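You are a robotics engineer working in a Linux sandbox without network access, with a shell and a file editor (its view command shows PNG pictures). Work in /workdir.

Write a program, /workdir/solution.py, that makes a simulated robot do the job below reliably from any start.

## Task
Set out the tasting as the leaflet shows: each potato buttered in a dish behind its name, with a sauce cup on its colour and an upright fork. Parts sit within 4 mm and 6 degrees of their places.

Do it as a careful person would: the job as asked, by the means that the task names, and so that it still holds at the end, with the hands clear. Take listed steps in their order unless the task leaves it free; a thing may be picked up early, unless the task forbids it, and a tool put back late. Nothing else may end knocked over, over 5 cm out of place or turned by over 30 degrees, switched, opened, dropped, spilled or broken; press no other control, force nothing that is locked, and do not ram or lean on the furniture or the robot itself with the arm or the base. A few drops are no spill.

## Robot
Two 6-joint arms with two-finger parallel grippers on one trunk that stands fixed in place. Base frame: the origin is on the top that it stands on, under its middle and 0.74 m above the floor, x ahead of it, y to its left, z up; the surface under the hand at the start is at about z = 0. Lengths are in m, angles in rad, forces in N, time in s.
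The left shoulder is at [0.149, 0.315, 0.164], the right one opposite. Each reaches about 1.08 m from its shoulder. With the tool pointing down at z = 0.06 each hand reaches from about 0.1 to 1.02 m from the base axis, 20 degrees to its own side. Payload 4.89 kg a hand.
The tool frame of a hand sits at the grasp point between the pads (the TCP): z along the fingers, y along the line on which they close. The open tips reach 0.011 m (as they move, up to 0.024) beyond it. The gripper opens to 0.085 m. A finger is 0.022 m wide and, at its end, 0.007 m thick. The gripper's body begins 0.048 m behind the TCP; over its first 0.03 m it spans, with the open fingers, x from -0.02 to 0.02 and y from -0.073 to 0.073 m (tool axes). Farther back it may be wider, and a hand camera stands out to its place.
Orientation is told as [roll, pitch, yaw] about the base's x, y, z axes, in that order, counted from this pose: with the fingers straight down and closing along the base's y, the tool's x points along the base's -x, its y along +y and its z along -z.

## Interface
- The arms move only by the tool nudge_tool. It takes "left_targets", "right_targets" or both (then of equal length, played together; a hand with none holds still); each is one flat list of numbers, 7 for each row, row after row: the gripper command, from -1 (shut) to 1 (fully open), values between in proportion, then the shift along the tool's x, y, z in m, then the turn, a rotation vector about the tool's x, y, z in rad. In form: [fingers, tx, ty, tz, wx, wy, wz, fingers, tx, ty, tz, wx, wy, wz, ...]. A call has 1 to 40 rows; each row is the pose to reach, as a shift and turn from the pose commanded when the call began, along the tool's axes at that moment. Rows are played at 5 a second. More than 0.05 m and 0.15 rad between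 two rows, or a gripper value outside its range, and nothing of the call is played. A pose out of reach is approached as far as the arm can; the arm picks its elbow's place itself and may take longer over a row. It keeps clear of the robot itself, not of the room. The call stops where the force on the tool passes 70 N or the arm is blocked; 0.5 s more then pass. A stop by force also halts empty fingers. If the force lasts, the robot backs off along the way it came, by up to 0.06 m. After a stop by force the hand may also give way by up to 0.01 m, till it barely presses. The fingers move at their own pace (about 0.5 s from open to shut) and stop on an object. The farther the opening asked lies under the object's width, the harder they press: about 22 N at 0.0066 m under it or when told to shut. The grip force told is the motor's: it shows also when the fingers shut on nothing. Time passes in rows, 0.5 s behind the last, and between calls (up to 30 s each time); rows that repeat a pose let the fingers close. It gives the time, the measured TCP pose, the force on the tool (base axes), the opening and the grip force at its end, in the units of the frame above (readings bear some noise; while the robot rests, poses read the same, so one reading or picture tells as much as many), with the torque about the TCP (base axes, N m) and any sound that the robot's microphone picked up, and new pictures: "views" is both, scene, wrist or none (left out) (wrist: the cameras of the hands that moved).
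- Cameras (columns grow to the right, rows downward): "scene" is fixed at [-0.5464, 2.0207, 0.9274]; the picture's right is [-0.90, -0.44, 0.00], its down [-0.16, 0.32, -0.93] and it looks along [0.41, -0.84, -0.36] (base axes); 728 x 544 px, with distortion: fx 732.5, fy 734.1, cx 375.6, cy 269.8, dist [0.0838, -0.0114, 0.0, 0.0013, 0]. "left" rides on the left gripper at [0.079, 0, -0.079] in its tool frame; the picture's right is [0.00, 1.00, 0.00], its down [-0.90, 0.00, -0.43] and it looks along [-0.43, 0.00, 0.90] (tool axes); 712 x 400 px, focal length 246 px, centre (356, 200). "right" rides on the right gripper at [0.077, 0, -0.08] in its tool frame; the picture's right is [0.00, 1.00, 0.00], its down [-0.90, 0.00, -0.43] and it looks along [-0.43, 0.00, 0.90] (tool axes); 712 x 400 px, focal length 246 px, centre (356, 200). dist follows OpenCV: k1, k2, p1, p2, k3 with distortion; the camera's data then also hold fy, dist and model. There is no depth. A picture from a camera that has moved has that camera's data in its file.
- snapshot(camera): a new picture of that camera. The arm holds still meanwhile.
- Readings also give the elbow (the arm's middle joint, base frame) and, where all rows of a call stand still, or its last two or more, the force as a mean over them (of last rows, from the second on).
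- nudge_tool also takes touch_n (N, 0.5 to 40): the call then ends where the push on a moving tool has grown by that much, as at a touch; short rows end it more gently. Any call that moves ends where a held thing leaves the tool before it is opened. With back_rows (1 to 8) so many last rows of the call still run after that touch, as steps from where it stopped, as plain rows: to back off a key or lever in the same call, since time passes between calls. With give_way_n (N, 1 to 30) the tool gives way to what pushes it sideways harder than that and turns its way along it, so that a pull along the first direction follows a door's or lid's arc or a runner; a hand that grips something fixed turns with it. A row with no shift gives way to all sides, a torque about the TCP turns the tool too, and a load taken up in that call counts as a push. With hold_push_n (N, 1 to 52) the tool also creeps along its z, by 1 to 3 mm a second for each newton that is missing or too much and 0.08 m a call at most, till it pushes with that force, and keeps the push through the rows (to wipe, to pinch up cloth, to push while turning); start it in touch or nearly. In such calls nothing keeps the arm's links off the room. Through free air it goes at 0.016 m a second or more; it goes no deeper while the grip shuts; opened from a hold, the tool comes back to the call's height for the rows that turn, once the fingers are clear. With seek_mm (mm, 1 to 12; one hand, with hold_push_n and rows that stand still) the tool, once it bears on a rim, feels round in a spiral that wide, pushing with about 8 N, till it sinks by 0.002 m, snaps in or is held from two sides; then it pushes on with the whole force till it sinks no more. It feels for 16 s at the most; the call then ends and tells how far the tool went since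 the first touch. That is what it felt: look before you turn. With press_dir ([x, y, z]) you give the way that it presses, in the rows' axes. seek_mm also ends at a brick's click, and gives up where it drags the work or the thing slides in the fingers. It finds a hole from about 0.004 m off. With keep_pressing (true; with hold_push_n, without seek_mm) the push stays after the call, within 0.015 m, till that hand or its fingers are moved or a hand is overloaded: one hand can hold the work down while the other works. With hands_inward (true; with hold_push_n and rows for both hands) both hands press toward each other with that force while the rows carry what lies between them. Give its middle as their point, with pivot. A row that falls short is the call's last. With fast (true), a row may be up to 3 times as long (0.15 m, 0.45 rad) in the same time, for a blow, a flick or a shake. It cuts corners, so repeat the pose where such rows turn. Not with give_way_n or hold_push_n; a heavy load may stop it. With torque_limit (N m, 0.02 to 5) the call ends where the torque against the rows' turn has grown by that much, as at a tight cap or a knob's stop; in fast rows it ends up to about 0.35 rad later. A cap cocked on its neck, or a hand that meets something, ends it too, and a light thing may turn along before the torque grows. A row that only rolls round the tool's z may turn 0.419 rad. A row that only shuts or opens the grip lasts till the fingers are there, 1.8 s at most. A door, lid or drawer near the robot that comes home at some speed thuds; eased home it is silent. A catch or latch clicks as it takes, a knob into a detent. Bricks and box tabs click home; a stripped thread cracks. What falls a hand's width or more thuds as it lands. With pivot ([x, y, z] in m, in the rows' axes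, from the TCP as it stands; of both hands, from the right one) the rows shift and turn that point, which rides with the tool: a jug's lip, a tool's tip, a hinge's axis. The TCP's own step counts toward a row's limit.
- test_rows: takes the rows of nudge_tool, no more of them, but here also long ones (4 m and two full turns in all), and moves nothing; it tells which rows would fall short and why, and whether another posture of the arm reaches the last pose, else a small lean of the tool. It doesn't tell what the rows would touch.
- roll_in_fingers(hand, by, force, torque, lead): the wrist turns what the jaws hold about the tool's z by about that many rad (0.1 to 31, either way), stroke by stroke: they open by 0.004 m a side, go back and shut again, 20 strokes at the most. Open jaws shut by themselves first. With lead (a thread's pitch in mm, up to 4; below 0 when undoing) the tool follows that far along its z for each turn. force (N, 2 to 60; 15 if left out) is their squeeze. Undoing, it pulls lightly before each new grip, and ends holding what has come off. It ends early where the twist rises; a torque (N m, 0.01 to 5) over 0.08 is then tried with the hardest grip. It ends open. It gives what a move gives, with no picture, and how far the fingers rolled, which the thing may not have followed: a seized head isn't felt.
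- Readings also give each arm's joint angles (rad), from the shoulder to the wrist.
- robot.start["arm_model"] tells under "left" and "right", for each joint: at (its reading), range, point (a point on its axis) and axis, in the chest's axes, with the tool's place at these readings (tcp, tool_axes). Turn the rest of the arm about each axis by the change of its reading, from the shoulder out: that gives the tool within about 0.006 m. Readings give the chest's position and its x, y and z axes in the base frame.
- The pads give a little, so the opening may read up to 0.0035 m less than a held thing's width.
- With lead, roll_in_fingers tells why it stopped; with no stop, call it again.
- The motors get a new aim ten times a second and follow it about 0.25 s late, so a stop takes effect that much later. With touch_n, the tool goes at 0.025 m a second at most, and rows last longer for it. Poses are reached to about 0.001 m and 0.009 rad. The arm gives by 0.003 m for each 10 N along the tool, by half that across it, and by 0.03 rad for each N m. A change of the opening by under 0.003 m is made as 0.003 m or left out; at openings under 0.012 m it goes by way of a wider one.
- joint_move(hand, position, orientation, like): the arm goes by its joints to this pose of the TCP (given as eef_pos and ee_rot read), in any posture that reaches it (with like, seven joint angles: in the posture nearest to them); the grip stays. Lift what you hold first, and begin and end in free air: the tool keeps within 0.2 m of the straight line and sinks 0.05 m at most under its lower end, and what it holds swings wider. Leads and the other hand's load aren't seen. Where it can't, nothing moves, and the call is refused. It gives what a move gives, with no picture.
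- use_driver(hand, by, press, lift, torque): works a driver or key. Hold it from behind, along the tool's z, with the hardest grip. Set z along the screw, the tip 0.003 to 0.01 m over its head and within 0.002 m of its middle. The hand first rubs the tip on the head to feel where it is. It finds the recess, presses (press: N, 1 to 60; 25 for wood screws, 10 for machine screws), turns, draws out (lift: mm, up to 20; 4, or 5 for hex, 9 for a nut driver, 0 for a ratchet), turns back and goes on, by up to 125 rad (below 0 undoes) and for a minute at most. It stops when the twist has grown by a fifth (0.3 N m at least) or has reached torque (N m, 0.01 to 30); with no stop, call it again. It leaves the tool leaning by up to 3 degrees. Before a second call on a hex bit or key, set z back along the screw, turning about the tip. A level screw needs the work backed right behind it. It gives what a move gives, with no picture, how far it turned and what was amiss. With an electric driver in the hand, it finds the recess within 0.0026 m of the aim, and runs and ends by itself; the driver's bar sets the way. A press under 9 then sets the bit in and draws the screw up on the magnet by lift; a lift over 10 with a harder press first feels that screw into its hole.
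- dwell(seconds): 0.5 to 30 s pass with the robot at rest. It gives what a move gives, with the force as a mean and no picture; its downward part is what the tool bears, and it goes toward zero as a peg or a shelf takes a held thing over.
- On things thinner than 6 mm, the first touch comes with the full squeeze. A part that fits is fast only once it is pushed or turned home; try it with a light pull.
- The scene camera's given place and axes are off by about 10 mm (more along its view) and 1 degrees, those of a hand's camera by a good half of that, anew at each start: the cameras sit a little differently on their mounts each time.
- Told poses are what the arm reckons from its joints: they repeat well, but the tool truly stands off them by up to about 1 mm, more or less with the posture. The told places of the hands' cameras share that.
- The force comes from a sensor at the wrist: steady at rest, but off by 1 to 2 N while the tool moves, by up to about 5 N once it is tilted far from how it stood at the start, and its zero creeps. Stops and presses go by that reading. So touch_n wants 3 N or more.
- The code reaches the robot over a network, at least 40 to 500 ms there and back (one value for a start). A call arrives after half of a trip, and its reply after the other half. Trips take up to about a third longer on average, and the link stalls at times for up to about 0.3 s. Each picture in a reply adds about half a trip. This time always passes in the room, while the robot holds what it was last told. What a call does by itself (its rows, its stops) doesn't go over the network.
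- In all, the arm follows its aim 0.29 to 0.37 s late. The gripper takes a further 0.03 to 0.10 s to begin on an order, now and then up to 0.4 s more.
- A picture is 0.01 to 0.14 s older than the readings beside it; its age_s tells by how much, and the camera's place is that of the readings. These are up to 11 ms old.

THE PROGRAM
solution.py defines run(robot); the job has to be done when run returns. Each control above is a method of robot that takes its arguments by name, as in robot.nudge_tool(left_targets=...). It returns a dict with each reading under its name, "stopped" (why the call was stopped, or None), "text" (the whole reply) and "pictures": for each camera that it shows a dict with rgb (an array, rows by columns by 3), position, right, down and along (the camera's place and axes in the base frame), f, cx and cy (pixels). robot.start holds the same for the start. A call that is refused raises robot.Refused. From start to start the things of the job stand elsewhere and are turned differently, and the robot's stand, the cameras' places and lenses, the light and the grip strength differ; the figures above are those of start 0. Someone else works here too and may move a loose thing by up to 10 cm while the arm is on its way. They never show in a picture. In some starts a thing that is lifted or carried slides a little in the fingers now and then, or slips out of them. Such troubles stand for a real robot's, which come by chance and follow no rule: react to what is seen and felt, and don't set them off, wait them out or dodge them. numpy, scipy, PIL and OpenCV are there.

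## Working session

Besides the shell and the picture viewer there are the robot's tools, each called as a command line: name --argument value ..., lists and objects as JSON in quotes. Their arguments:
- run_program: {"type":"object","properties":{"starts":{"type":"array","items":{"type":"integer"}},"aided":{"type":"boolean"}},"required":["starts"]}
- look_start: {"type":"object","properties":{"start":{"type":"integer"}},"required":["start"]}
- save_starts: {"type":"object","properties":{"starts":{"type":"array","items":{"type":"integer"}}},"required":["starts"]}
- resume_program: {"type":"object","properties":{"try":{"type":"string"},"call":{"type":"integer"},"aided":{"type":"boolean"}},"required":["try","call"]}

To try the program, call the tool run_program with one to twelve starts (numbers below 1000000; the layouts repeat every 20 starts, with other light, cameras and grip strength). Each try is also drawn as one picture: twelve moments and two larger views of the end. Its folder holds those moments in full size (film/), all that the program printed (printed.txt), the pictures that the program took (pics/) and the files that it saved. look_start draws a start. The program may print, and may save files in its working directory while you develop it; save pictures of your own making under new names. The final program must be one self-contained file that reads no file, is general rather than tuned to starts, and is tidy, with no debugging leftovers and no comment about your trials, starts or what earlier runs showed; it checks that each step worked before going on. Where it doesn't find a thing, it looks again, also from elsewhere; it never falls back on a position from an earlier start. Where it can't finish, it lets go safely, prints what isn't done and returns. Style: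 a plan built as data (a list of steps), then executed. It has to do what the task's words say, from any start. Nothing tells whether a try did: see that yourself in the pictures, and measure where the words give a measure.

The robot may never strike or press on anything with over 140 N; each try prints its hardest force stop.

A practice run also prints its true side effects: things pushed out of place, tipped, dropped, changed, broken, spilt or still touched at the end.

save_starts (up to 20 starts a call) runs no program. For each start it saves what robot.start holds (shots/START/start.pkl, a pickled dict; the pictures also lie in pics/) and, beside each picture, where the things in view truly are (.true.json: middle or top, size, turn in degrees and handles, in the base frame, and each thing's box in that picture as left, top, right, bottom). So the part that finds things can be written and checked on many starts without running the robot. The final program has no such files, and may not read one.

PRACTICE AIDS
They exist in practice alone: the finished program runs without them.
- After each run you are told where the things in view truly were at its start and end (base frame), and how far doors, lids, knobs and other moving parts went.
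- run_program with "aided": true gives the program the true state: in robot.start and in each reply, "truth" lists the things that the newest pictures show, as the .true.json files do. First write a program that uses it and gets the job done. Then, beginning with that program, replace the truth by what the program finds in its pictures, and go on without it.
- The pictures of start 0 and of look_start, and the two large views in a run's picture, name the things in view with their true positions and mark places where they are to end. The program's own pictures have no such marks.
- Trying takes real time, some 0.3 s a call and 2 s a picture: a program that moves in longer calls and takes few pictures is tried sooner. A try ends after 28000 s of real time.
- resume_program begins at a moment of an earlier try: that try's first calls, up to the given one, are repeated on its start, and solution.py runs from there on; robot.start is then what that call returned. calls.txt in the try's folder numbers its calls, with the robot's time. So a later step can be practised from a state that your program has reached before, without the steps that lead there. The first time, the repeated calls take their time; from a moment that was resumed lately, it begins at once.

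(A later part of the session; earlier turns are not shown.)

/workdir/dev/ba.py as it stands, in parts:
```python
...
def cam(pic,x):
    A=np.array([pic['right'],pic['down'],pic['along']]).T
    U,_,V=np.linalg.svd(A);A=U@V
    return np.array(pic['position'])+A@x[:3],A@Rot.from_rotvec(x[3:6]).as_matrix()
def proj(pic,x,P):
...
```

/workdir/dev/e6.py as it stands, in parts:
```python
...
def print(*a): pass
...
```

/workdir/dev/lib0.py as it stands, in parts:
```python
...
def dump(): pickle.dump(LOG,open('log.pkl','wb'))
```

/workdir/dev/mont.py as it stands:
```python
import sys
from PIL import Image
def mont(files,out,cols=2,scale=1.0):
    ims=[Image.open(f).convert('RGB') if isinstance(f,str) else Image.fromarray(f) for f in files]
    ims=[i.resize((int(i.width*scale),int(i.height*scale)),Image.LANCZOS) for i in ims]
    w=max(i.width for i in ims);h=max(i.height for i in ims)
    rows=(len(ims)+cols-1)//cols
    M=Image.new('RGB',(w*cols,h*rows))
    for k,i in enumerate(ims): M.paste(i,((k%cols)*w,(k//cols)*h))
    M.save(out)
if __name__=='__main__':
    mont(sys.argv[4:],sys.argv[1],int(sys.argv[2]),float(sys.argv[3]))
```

View /workdir/dev/m1.png

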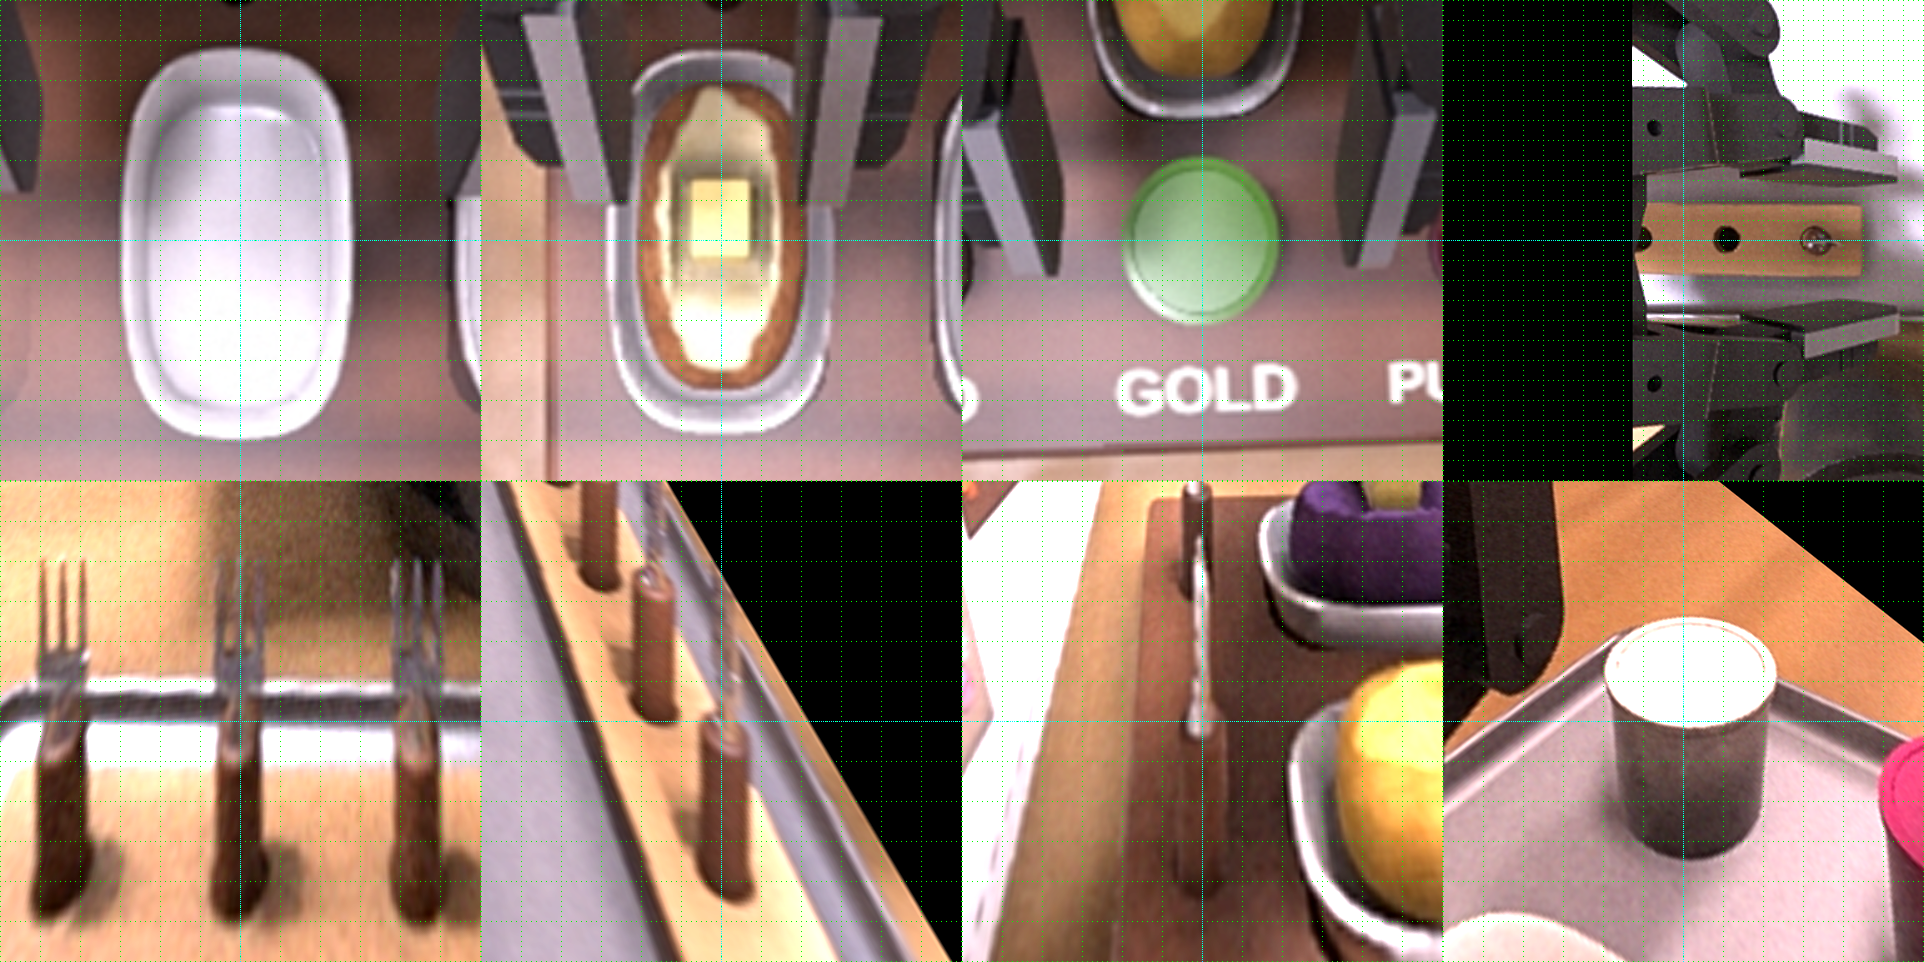

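```bash
cd /workdir; grep -m2 -o 'stopped in row 1[0-9].*' runs/005_start2/out.txt; grep -m1 -o 'stopped in row 1 .*' runs/005_start2/out.txt; mkdir -p src; cat > src/a_geometry.py <<'E'
"""Sets out the potato tasting: dishes, potatoes, butter, sauce cups and forks.

Both hand cameras are first calibrated on the board. Every part is then found by fitting
its shape to the edges in their pictures, carried to its place, and looked at again there.
Poses are 4 x 4 matrices. A thing's frame has its origin under its middle, z up and x along
its length; the board's x points from the names to the fork holes.
"""
import itertools
from dataclasses import dataclass, field
from functools import cached_property

import cv2
import numpy as np
from scipy.optimize import least_squares
from scipy.spatial import ConvexHull
from scipy.spatial.transform import Rotation

# ---------------------------------------------------------------------------- poses


def frame(place=(0, 0, 0), turn=(0, 0, 0)):
    """The pose with this position and rotation vector."""
    pose = np.eye(4)
    pose[:3, :3] = cv2.Rodrigues(np.array(turn, float))[0]
    pose[:3, 3] = place
    return pose


def upright(x, y, z, yaw=0.0):
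    return frame((x, y, z), (0, 0, yaw))


def shifted(pose, by):
    return frame(by) @ pose


def raised(pose, height):
    return shifted(pose, (0, 0, height))


def inverse(pose):
    return np.linalg.inv(pose)


def apply(pose, points):
    return np.asarray(points) @ pose[:3, :3].T + pose[:3, 3]


def turn_of(pose):
    return Rotation.from_matrix(pose[:3, :3]).as_rotvec()


def yaw_of(pose):
    return np.arctan2(pose[1, 0], pose[0, 0])


def lean_of(pose):
    return np.arccos(np.clip(pose[2, 2], -1, 1))


def apart(a, b):
    """The level distance between two poses."""
    return np.linalg.norm(a[:2, 3] - b[:2, 3])


def unit(vectors):
    return vectors / np.maximum(np.linalg.norm(vectors, axis=-1, keepdims=True), 1e-12)


def between(a, b, step, turn_step):
    """Evenly spaced poses on the straight way from a (left out) to b."""
    way, turn = b[:3, 3] - a[:3, 3], turn_of(inverse(a) @ b)
    count = int(max(np.linalg.norm(way) / step, np.linalg.norm(turn) / turn_step)) + 1
    return [shifted(a @ frame(turn=turn * k / count), way * k / count)
            for k in range(1, count + 1)]


def tool_pose(place, yaw=0.0, tilt=0.0):
    """Fingers down, then tilted about their closing line so that the camera rises."""
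    return frame(place, (0, 0, yaw)) @ frame(turn=(0, np.pi + tilt, 0))


# ---------------------------------------------------------------------------- shapes


def ring(half_x, half_y, z, power=2.0, count=48):
    """Points round a superellipse at height z."""
    angle = np.linspace(0, 2 * np.pi, count, endpoint=False)
    cos, sin = np.cos(angle), np.sin(angle)
    radius = (abs(cos) ** power + abs(sin) ** power) ** (-1 / power)
    return np.c_[half_x * radius * cos, half_y * radius * sin, np.full(count, z)]


def box(xs, ys, zs):
    return np.array(list(itertools.product(xs, ys, zs)), float)


def along_polygon(corners, lengths, count):
    """Evenly spread points on a closed polygon, and the side that each lies on."""
    ends = np.cumsum(lengths)
    at = (np.arange(count) + 0.5) / count * ends[-1]
    side = np.searchsorted(ends, at)
    rest = ((ends[side] - at) / lengths[side])[:, None]
    return corners[side] * rest + np.roll(corners, -1, 0)[side] * (1 - rest), side


class Solid:
    """A convex body. `rim` is the sharp edge round its top, where it has one."""

    def __init__(self, *points, rim=None):
        self.points = np.vstack(points)
        self.rim = rim
        self.middle = (self.points.min(0) + self.points.max(0)) / 2
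        self.radius = np.linalg.norm(self.points - self.middle, axis=1).max()
        self.faces = np.unique(ConvexHull(self.points).equations.round(5), axis=0)

    def distance(self, points):
        """How far the nearest of these points is outside; below zero inside."""
        rough = np.linalg.norm(points - self.middle, axis=1) - self.radius
        near = points[rough < 0.03]
        if not len(near):
            return rough.min()
        return (near @ self.faces[:, :3].T + self.faces[:, 3]).max(1).min()

    def outline(self, view, pose, count):
        """Points of the body on its outline in the picture, and the outward normals there."""
        pixels = view.project(apply(pose, self.points))
        hull = cv2.convexHull(pixels.astype(np.float32), returnPoints=False)[:, 0]
        return self._trace(self.points[hull], pixels[hull], count)

    def edges(self, view, pose, count):
        """The outline, and that part of the rim which shows inside it."""
        points, normals = self.outline(view, pose, count)
        if self.rim is None or apply(inverse(pose), view.eye)[2] < self.rim[0, 2]:
            return points, normals
        rim, across = self._trace(self.rim, view.project(apply(pose, self.rim)), count)
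        offsets = view.project(apply(pose, rim))[:, None] - view.project(apply(pose, points))
        inside = (offsets * normals).sum(2).max(1) < -2.5
        return np.vstack([points, rim[inside]]), np.vstack([normals, across[inside]])

    @staticmethod
    def _trace(corners, pixels, count):
        sides = np.roll(pixels, -1, 0) - pixels
        points, side = along_polygon(corners, np.linalg.norm(sides, axis=1) + 1e-9, count)
        normals = unit(sides[side] @ [[0, -1], [1, 0]])
        outward = np.sign(((pixels[side] - pixels.mean(0)) * normals).sum())
        return points, normals * outward


E
cat > src/b_things.py <<'E'
def potato_body():
    levels = np.sin(np.linspace(-1.35, 1.35, 11))
    girths = (1 - abs(levels) ** 3.0) ** (1 / 3.0)
    return Solid(*[ring(0.038 * g, 0.0218 * g, 0.0175 + 0.0179 * z, 2.5, 32)
                   for z, g in zip(levels, girths)])


DISH_RIM = ring(0.0485, 0.029, 0.0165, 3.0)
CUP_RIM = ring(0.0206, 0.0206, 0.0338)
BUTTER_RIM = box((-0.0085, 0.0085), (-0.0085, 0.0085), [0.017])[[0, 1, 3, 2]]
BODIES = dict(dish=Solid(DISH_RIM, ring(0.044, 0.025, 0, 3.0), rim=DISH_RIM),
  potato=potato_body(), butter=Solid(BUTTER_RIM, BUTTER_RIM * [1, 1, 0], rim=BUTTER_RIM),
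  cup=Solid(CUP_RIM, ring(0.017, 0.017, 0), rim=CUP_RIM),
  fork=Solid(ring(0.006, 0.006, 0.016, count=16), ring(0.006, 0.006, 0.049, count=16)))

# Hue from and to (degrees), and saturation from and to, under white light.
COLOURS = {
    "white": (0, 360, -1.0, 0.25),
    "orange": (12, 38, 0.35, 2.0),
    "green": (70, 150, 0.2, 2.0),
    "pink": (310, 348, 0.3, 2.0),
    "russet": (14, 34, 0.35, 2.0),
    "red": (-15, 11, 0.4, 2.0),
    "gold": (37, 58, 0.45, 2.0),
    "purple": (250, 305, 0.3, 2.0),
    "yellow": (38, 68, 0.2, 0.8),
    "brown": (-5, 30, 0.25, 2.0),
}

BOARD_TOP = 0.024
COLUMNS = (0.126, 0.042, -0.042, -0.126)
SAUCES = ("orange", "white", "green", "pink")
HOLE_X, HOLE_RADIUS = 0.097, 0.0066
SPOT_X, SPOT_Z, SPOT_RADIUS, WELL_RADIUS = -0.060, 0.0163, 0.016, 0.0195


def tip_length(opening):
    """How far the fingertips reach beyond the TCP; they swing forward as they close."""
    return np.sqrt(0.057 ** 2 - (opening / 2 - 0.0055) ** 2) - 0.0324


def hand_pieces(opening):
    """The gripper as convex pieces in the tool frame, each given by eight corners."""
    tip, pad = tip_length(opening), opening / 2
    sections = [(0.011, pad, pad + 0.007, tip),
                (0.011, pad, pad + 0.015, tip - 0.038),
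                (0.018, pad, pad + 0.024, tip - 0.044),
                (0.02, pad - 0.004, pad + 0.036, tip - 0.06),
                (0.02, 0.0, 0.073, -0.085)]
    cuts = [box((-x, x), (inner, outer), [z]) for x, inner, outer, z in sections]
    finger = [np.vstack(pair) for pair in zip(cuts, cuts[1:])]
    return finger + [piece * [1, -1, 1] for piece in finger]


E
cat > src/c_vision.py <<'E'
# ---------------------------------------------------------------------------- pictures

DIRECTIONS = 12


def sample(image, pixels):
    """The image's values at these places, of any array shape; zero outside."""
    grid = pixels.reshape(len(pixels), -1, 2).astype(np.float32)
    values = cv2.remap(image, grid, None, cv2.INTER_LINEAR)
    return values.reshape(pixels.shape[:-1] + image.shape[2:])


def direction_index(normals):
    angle = np.arctan2(normals[:, 1], normals[:, 0])
    return np.round(angle / np.pi * DIRECTIONS).astype(int) % DIRECTIONS


@dataclass
class Camera:
    """What is learnt about a hand's camera: how it sits on its mount, and its white."""
    mount: np.ndarray = field(default_factory=frame)
    white: np.ndarray = field(default_factory=lambda: np.ones(3))


class View:
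    """One picture of a hand's camera."""

    def __init__(self, picture, camera, tool, opening):
        self.rgb = np.asarray(picture["rgb"], np.float32) / 255
        self.camera, self.tool, self.opening = camera, tool, opening
        self.focal = picture["f"]
        self.centre = np.array([picture["cx"], picture["cy"]]) - 0.5
        axes = np.array([picture["right"], picture["down"], picture["along"]]).T
        self.told = frame(picture["position"], Rotation.from_matrix(axes).as_rotvec())
        self.likenesses = {}

    @property
    def pose(self):
        return self.told @ self.camera.mount

    @property
    def eye(self):
        return self.pose[:3, 3]

    def project(self, points):
        pose = self.pose
        local = (points - pose[:3, 3]) @ pose[:3, :3]
        return local[..., :2] / np.maximum(local[..., 2:], 0.005) * self.focal + self.centre

    def on_level(self, pixel, z):
        """Where the ray through a pixel meets the level z."""
        ray = self.pose[:3, :3] @ np.r_[(pixel - self.centre) / self.focal, 1]
        return self.eye + ray * (z - self.eye[2]) / ray[2]

    def mask(self, bodies, grow=0):
        """One where any of these convex point sets shows, grown by some pixels."""
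        mask = np.zeros(self.rgb.shape[:2], np.float32)
        for points in bodies:
            hull = cv2.convexHull(self.project(points).round().astype(np.int32))
            cv2.fillConvexPoly(mask, hull, 1.0)
        return cv2.dilate(mask, np.ones((2 * grow + 1,) * 2, np.uint8))

    def free(self, covers=()):
        """One where neither the fingers nor these bodies are in the way."""
        hand = [apply(self.tool, piece) for piece in hand_pieces(self.opening)]
        free = 1 - self.mask(hand + list(covers), grow=3)
        free[:3] = free[-3:] = free[:, :3] = free[:, -3:] = 0
        return free

    def likeness(self, colour):
        """How well each pixel fits a named colour, from 0 to 1."""
        if colour not in self.likenesses:
            balanced = cv2.GaussianBlur(self.rgb, (0, 0), 1.0) / self.camera.white
            hue, saturation, value = cv2.split(
                cv2.cvtColor(balanced.astype(np.float32), cv2.COLOR_RGB2HSV))
            first, last, least, most = COLOURS[colour]
            off = abs((hue - (first + last) / 2 + 180) % 360 - 180) - (last - first) / 2
            pale = np.maximum(least - saturation, saturation - most)
            self.likenesses[colour] = (np.clip(1 - off / 6, 0, 1) * np.clip(1 - pale / 0.1, 0, 1)
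                                       * np.clip(value / 0.06, 0, 1))
        return self.likenesses[colour]

    @cached_property
    def slopes(self):
        """The colour's change to the right and downward, without that of soft shading."""
        lab = cv2.cvtColor(self.rgb, cv2.COLOR_RGB2Lab)
        sharp = cv2.GaussianBlur(lab, (0, 0), 0.8) - cv2.GaussianBlur(lab, (0, 0), 5.0)
        return (cv2.Sobel(sharp, -1, 1, 0, scale=1 / 8), cv2.Sobel(sharp, -1, 0, 1, scale=1 / 8))

    @cached_property
    def grain(self):
        return max(float(np.median(np.linalg.norm(self.slopes[0], axis=2))), 0.15)

    def edge_strength(self, right, down, normal_x, normal_y):
        """How much more these slopes run along the normal than across it, in grains."""
        along = np.linalg.norm(right * normal_x + down * normal_y, axis=-1)
        across = np.linalg.norm(down * normal_x - right * normal_y, axis=-1)
        return np.maximum(along - 1.5 * across, 0) / self.grain

    @cached_property
    def edge_maps(self):
        """For each direction, how surely an edge runs that way near each pixel."""
        maps = []
        for angle in np.arange(DIRECTIONS) * np.pi / DIRECTIONS:
            strength = self.edge_strength(*self.slopes, float(np.cos(angle)), float(np.sin(angle)))
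            sure = cv2.GaussianBlur(sureness(strength), (0, 0), 0.8)
            maps.append(cv2.dilate(sure, np.ones((3, 3), np.uint8)))
        return np.array(maps)

    def nearest_edges(self, pixels, normals, reach):
        """Along each normal: how far off the best edge within reach is, and how sure it is."""
        steps = np.arange(-reach - 0.5, reach + 0.75, 0.5)
        sideways = (normals @ [[0, 1], [-1, 0]])[:, None, None] * np.array([[-1.2], [0], [1.2]])
        grid = (pixels[:, None] + normals[:, None] * steps[:, None])[:, :, None] + sideways
        right, down = (sample(slope, grid).mean(2) for slope in self.slopes)
        normal_x, normal_y = normals.T[:, :, None, None]
        slope = np.linalg.norm(right * normal_x + down * normal_y, axis=2)
        before, here, after = slope[:, :-2], slope[:, 1:-1], slope[:, 2:]
        peaks = (here >= before) & (here > after)
        strength = self.edge_strength(right, down, normal_x, normal_y)[:, 1:-1] * peaks
        best = (np.sqrt(strength) * np.exp(-(steps[1:-1] / reach) ** 2)).argmax(1)
        pick = np.arange(len(pixels)), best
        bend = np.minimum((before - 2 * here + after)[pick], -1e-6)
        offsets = steps[1:-1][best] + np.clip(0.25 * (before - after)[pick] / bend, -0.25, 0.25)
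        return offsets, sureness(strength[pick])


def sureness(strength):
    return strength ** 2 / (strength ** 2 + 2.0)


# ---------------------------------------------------------------------------- fitting


def align(trace, spreads, reaches):
    """Finds the parameters that lay a model's edges on those in the pictures.

    trace(parameters) yields, for each picture, the view, the edge points' normals and a
    function that gives their pixels for any parameters. The parameters are expected to lie
    about `spreads` from zero; `reaches` is how far each round looks, in pixels.
    """
    spreads = np.asarray(spreads, float)
    scaled = np.zeros(len(spreads))
    for reach in reaches:
        now = scaled * spreads
        slopes, offsets, weights = [], [], []
        for view, normals, pixels_at in trace(now):
            if len(normals):
                pixels = pixels_at(now)
                offset, sure = view.nearest_edges(pixels, normals, reach)
                slopes.append(np.array([((pixels_at(now + nudge) - pixels) * normals).sum(1)
                                        for nudge in np.diag(spreads) / 100]).T * 100)
                offsets.append(offset)
                weights.append(sure)
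        if not slopes:
            break
        slopes, offsets, weights = (np.concatenate(v) for v in (slopes, offsets, weights))
        change = np.zeros(len(spreads))
        for tolerance in reach * np.array([1, 0.5, 0.3, 0.25]):
            trust = weights / (1 + ((offsets - slopes @ change) / tolerance) ** 2) ** 2
            weighted = slopes.T * trust
            change = np.linalg.solve(weighted @ slopes + np.eye(len(spreads)),
                                     weighted @ offsets - scaled)
        scaled += change
    return scaled * spreads


def fit(body, pose, sights, spreads, axes=None, reaches=(5, 4, 3, 2, 2)):
    """Refines a body's pose in (view, free mask) pairs: three shifts, then three turns."""
    pivot = frame(apply(pose, body.middle), (0, 0, 0) if axes is None else turn_of(axes))
    local = inverse(pivot) @ pose

    def moved(change):
        return pivot @ frame(change[:3], change[3:]) @ local

    def trace(change):
        for view, free in sights:
            points, normals = body.edges(view, moved(change), 80)
            seen = sample(free, view.project(apply(moved(change), points))) > 0.99
            yield view, normals[seen], lambda c: view.project(apply(moved(c), points[seen]))

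    return moved(align(trace, spreads, reaches))


def inner_points(body, outline):
    return body.middle + (outline - body.middle) * 0.85


def agreement(body, colour, pose, view, free):
    """How well a picture bears out a body of this colour at this pose, from 0 to 1."""
    points, normals = body.outline(view, pose, 80)
    pixels = view.project(apply(pose, points))
    seen = sample(free, pixels) > 0.99
    if seen.mean() < 0.25:
        return 0.0
    offsets, sure = view.nearest_edges(pixels[seen], normals[seen], 2.5)
    edges = np.mean(sure * np.exp(-(offsets / 1.5) ** 2))
    inner = view.project(apply(pose, inner_points(body, points[seen])))
    tint = min(1.0, sample(view.likeness(colour), inner).mean() / 0.6)
    return float(edges * tint * min(1.0, 0.6 + 0.6 * seen.mean()))


def lookup(image, pixels, *layer):
    columns = np.clip(pixels[..., 0].round().astype(int), 0, image.shape[-1] - 1)
    rows = np.clip(pixels[..., 1].round().astype(int), 0, image.shape[-2] - 1)
    return image[(*layer, rows, columns)]


TILE = 0.04


def search(body, colour, guesses, view, free, most):
    """Slides each guessed pose over a tile round it; gives the best poses that stand apart."""
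    steps = np.arange(-TILE / 2, TILE / 2 + 0.001, 0.002)
    shifts = box(steps, steps, [0])
    likeness = view.likeness(colour)
    found = []
    for guess in guesses:
        points, normals = body.outline(view, guess, 36)
        pixels = view.project(apply(guess, points) + shifts[:, None])
        inner = view.project(apply(guess, inner_points(body, points[::2])) + shifts[:, None])
        seen = lookup(free, pixels)
        edges = (lookup(view.edge_maps, pixels, direction_index(normals)) * seen).sum(1)
        tint = (lookup(likeness, inner) * seen[:, ::2]).sum(1) / (seen[:, ::2].sum(1) + 1)
        scores = edges / np.maximum(seen.sum(1), 27) * np.minimum(1, tint / 0.6)
        found.append((scores.max(), shifted(guess, shifts[scores.argmax()])))
    best = []
    for score, pose in sorted(found, key=lambda item: -item[0]):
        if score < 0.2 or len(best) == most:
            break
        if all(apart(pose, other) > 0.008 for other in best):
            best.append(pose)
    return best


# ---------------------------------------------------------------------------- the board


def spot_middles(view, colour):
    """The middles, in pixels, of patches that could be the board's spot of this colour."""
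    patches = (view.likeness(colour) > 0.5).astype(np.uint8)
    _, _, stats, middles = cv2.connectedComponentsWithStats(
        cv2.morphologyEx(patches, cv2.MORPH_OPEN, np.ones((3, 3), np.uint8)))
    for area, middle in zip(stats[1:, cv2.CC_STAT_AREA], middles[1:]):
        spot = view.project(view.on_level(middle, SPOT_Z) + ring(SPOT_RADIUS, SPOT_RADIUS, 0))
        if area > 60 and 0.5 * area < cv2.contourArea(spot.astype(np.float32)) < 2 * area:
            yield middle


def board_marks(view, board, free):
    """Points on the edges of the board's holes and spots that show, with their normals."""
    eye = apply(inverse(board), view.eye)
    points, tangents = [], []
    for y in COLUMNS:
        hole = ring(HOLE_RADIUS, HOLE_RADIUS, BOARD_TOP, count=20)
        spot = ring(SPOT_RADIUS, SPOT_RADIUS, SPOT_Z, count=28)
        sight = eye - [SPOT_X, y, 0] - spot
        at_top = spot + sight * (BOARD_TOP - SPOT_Z) / sight[:, 2:]
        spot = spot[np.linalg.norm(at_top[:, :2], axis=1) < WELL_RADIUS - 0.001]
        for x, circle in ((HOLE_X, hole), (SPOT_X, spot)):
            points.append(circle + [x, y, 0])
            tangents.append(np.cross([0, 0, 0.01], circle))
    points, tangents = np.vstack(points), np.vstack(tangents)
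    pixels = view.project(apply(board, points))
    normals = unit((view.project(apply(board, points + tangents)) - pixels) @ [[0, 1], [-1, 0]])
    seen = sample(free, pixels) > 0.99
    return points[seen], normals[seen]


def board_agreement(view, board, free):
    """How well a picture bears out the board's pose; None where too little of it shows."""
    points, normals = board_marks(view, board, free)
    if len(points) < 12:
        return None
    offsets, sure = view.nearest_edges(view.project(apply(board, points)), normals, 3)
    return float(np.mean(sure * np.exp(-(offsets / 2) ** 2)))


def fit_board(board, sights, spreads, reaches):
    """Refines the board's pose; six more spreads also refine the camera's mount."""
    camera = sights[0][0].camera
    mount = camera.mount

    def moved(change):
        if len(change) > 6:
            camera.mount = mount @ frame(change[6:9], change[9:])
        return board @ frame(change[:3], change[3:6])

    def trace(change):
        for view, free in sights:
            points, normals = board_marks(view, moved(change), free)
            yield view, normals, lambda c: view.project(apply(moved(c), points))

    return moved(align(trace, spreads, reaches))


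def spot_board(view, free):
    """The board as it appears in one picture, found by its green and pink spots, or None."""
    green_y, pink_y = (COLUMNS[SAUCES.index(colour)] for colour in ("green", "pink"))
    best, best_score = None, 0.5
    for pixels in itertools.product(spot_middles(view, "green"), spot_middles(view, "pink")):
        green, pink = (view.on_level(pixel, SPOT_Z) for pixel in pixels)
        scale = (green_y - pink_y) / np.linalg.norm(green - pink)
        if not 0.8 < scale < 1.25:
            continue
        yaw = np.arctan2(pink[0] - green[0], green[1] - pink[1])
        for size, turn in itertools.product((scale, 1.0), (0, -0.04, 0.04)):
            guess = (upright(*(view.eye + (green - view.eye) * size), yaw + turn)
                     @ frame((-SPOT_X, -green_y, -SPOT_Z)))
            board = fit_board(guess, [(view, free)], [0.01] * 3 + [0.02, 0.02, 0.05],
                              (8, 6, 4, 3, 2))
            score = board_agreement(view, board, free) or 0
            if score > best_score:
                best, best_score = board, score
    return best


def calibrate(views, boards):
    """Sets the camera's mount so that the board, as each view shows it, lies in one place."""
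    camera = views[0].camera
    corners = box((SPOT_X, HOLE_X), (COLUMNS[0], COLUMNS[-1]), [BOARD_TOP])
    seen = [view.project(apply(board, corners)) for view, board in zip(views, boards)]

    def misfit(values):
        camera.mount = frame(values[3:6], values[6:])
        points = apply(upright(*values[:2], 0, values[2]), corners)
        return np.r_[np.ravel([view.project(points) for view in views]) - np.ravel(seen),
                     values[3:] / 0.02]

    start = np.r_[boards[0][:2, 3], yaw_of(boards[0]), np.zeros(6)]
    values = least_squares(misfit, start, loss="soft_l1", x_scale=0.01).x
    camera.mount = frame(values[3:6], values[6:])
    spreads = [0.005, 0.005, 0, 0, 0, 0.02] + [0.005] * 3 + [0.02] * 3
    return fit_board(upright(*values[:2], 0, values[2]),
                     [(view, view.free()) for view in views], spreads, (4, 3, 2, 2, 2))


E
cat > dev/common.py <<'E'
import pickle,glob,time,sys
import numpy as np
from mont import mont
np.set_printoptions(precision=2,suppress=True,linewidth=170)
for f in sorted(glob.glob('/workdir/src/[a-z]_*.py')): exec(compile(open(f).read(),f,'exec'))
def oldview(l,cam):
    T=np.eye(4);T[:3,:3]=l['R'];T[:3,3]=l['p']; return View(l['pic'],cam,T,l['open'])
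def draw(view,items,free=None,crop=None,z=3,gain=1.0):
    im=np.clip(view.rgb*255*gain,0,255).astype(np.uint8)
    if free is not None:
        e=cv2.Canny((free*255).astype(np.uint8),10,20)>0; im[e]=(0,80,255)
    im=cv2.resize(im,None,fx=z,fy=z,interpolation=cv2.INTER_CUBIC)
    for pts,col in items:
        for u,v in (view.project(pts)+.5)*z-.5: cv2.circle(im,(int(round(u)),int(round(v))),1 if z>1 else 0,col,-1)
    if crop is not None:
        c=(view.project(np.array(crop[0]))*z).astype(int); r=int(crop[1]*z)
        im=cv2.getRectSubPix(im,(2*r,2*r),(float(c[0]),float(c[1])))
    return im
def mountvec(c): return np.r_[c.mount[:3,3],turn_of(c.mount)]*1000
E
cat > dev/t3.py <<'E'
from common import *
out={}
for run in ('004_start0','004_start2'):
    L=pickle.load(open(f'runs/{run}/log.pkl','rb'))
    for side in('left','right'):
      for sel in ([0,2,4,6],[0,1,2,3,4,5,6]):
        cam=Camera(); t=time.time()
        V=[oldview(l,cam) for l in L if l['side']==side and l['tag']=='board']; V=[V[i] for i in sel]
        Bs=[spot_board(v,v.free()) for v in V]
        V=[v for v,b in zip(V,Bs) if b is not None]; Bs=[b for b in Bs if b is not None]
        B=calibrate(V,Bs)
        print(run,side,len(V),mountvec(cam),B[:2,3]*1000,round(np.degrees(yaw_of(B)),2),np.array([board_agreement(v,B,v.free()) for v in V]),round(time.time()-t,1))
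      out[run,side]=cam.mount
      R=[]
      for v in V:
        b=fit_board(B,[(v,v.free())],[.001]*3+[.003]*3,(2,2))
        p,n=board_marks(v,b,v.free()); px=v.project(apply(b,p)); o,s=v.nearest_edges(px,n,2)
        hole=p[:,0]>0; c=np.c_[np.where(hole,HOLE_X,SPOT_X),np.array(COLUMNS)[abs(p[:,1:2]-COLUMNS).argmin(1)],p[:,2]]; rad=unit(p-c)
        D=[rad*hole[:,None],rad*~hole[:,None],np.outer(hole,[1,0,0]),np.outer(~hole,[0,0,1])]
        J=np.array([((v.project(apply(b,p+d*.001))-px)*n).sum(1) for d in D]).T
        k=(s>.7)&(abs(o)<1.2); R.append(np.c_[J,o][k])
      R=np.vstack(R); x=np.linalg.lstsq(R[:,:4],R[:,4])[0]; print('   hole r, spot r, hole x, spot z',x,np.std(R[:,4]-R[:,:4]@x))
pickle.dump(out,open('dev/cal1.pkl','wb'))
E
python3 dev/t3.py
```

```text
stopped in row 17 (left hand): the force on the tool changed by as much as was asked; the commanded pose now lies on the row's line, as far along as the tool got
stopped in row 16 (left hand): the force on the tool changed by as much as was asked; the commanded pose now lies on the row's line, as far along as the tool got
stopped in row 1 (right hand): the held thing left the tool; the commanded pose is now the measured one
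004_start0 left 4 [  3.05   8.39 -12.67  13.44  10.5   -1.9 ] [362.56  30.69] -0.53 [0.95 0.93 0.96 0.95] 0.6
004_start0 left 7 [  3.48   8.44 -12.49  13.66   9.25  -3.59] [362.62  30.63] -0.45 [0.95 0.97 0.92 0.95 0.96 0.96 0.95] 0.8
   hole r, spot r, hole x, spot z [-0.26 -0.05 -0.11  0.17] 0.20075921295516655
004_start0 right 4 [-2.88  1.96  4.63 -5.73  1.07  7.4 ] [363.59  30.59] -0.32 [0.94 0.89 0.93 0.95] 0.5
004_start0 right 7 [-2.49  1.31  4.43 -8.02 -0.53  8.56] [363.57  30.58] -0.4 [0.94 0.95 0.9  0.92 0.93 0.92 0.95] 0.8
   hole r, spot r, hole x, spot z [-0.37  0.05 -0.2   0.  ] 0.2409559156291446
004_start2 left 4 [ -0.73  -4.67 -13.4    0.35  -4.42   0.09] [350.56  15.75] 2.37 [0.93 0.92 0.94 0.97] 0.5
004_start2 left 7 [ -0.37  -4.72 -13.33   0.21  -5.65  -0.44] [350.52  15.73] 2.4 [0.93 0.96 0.92 0.95 0.94 0.93 0.97] 0.8
   hole r, spot r, hole x, spot z [-0.53  0.04 -0.27  0.04] 0.24740926919251355
004_start2 right 4 [-3.94 -0.99 -4.97  1.4  -2.1  -2.34] [351.09  15.14] 2.5 [0.97 0.94 0.93 0.98] 0.5
004_start2 right 7 [-3.89 -1.54 -5.21 -0.43 -2.79  0.31] [351.09  15.15] 2.36 [0.97 0.96 0.94 0.97 0.93 0.95 0.98] 0.8
   hole r, spot r, hole x, spot z [-0.36  0.02 -0.1   0.06] 0.22953288700850863
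```

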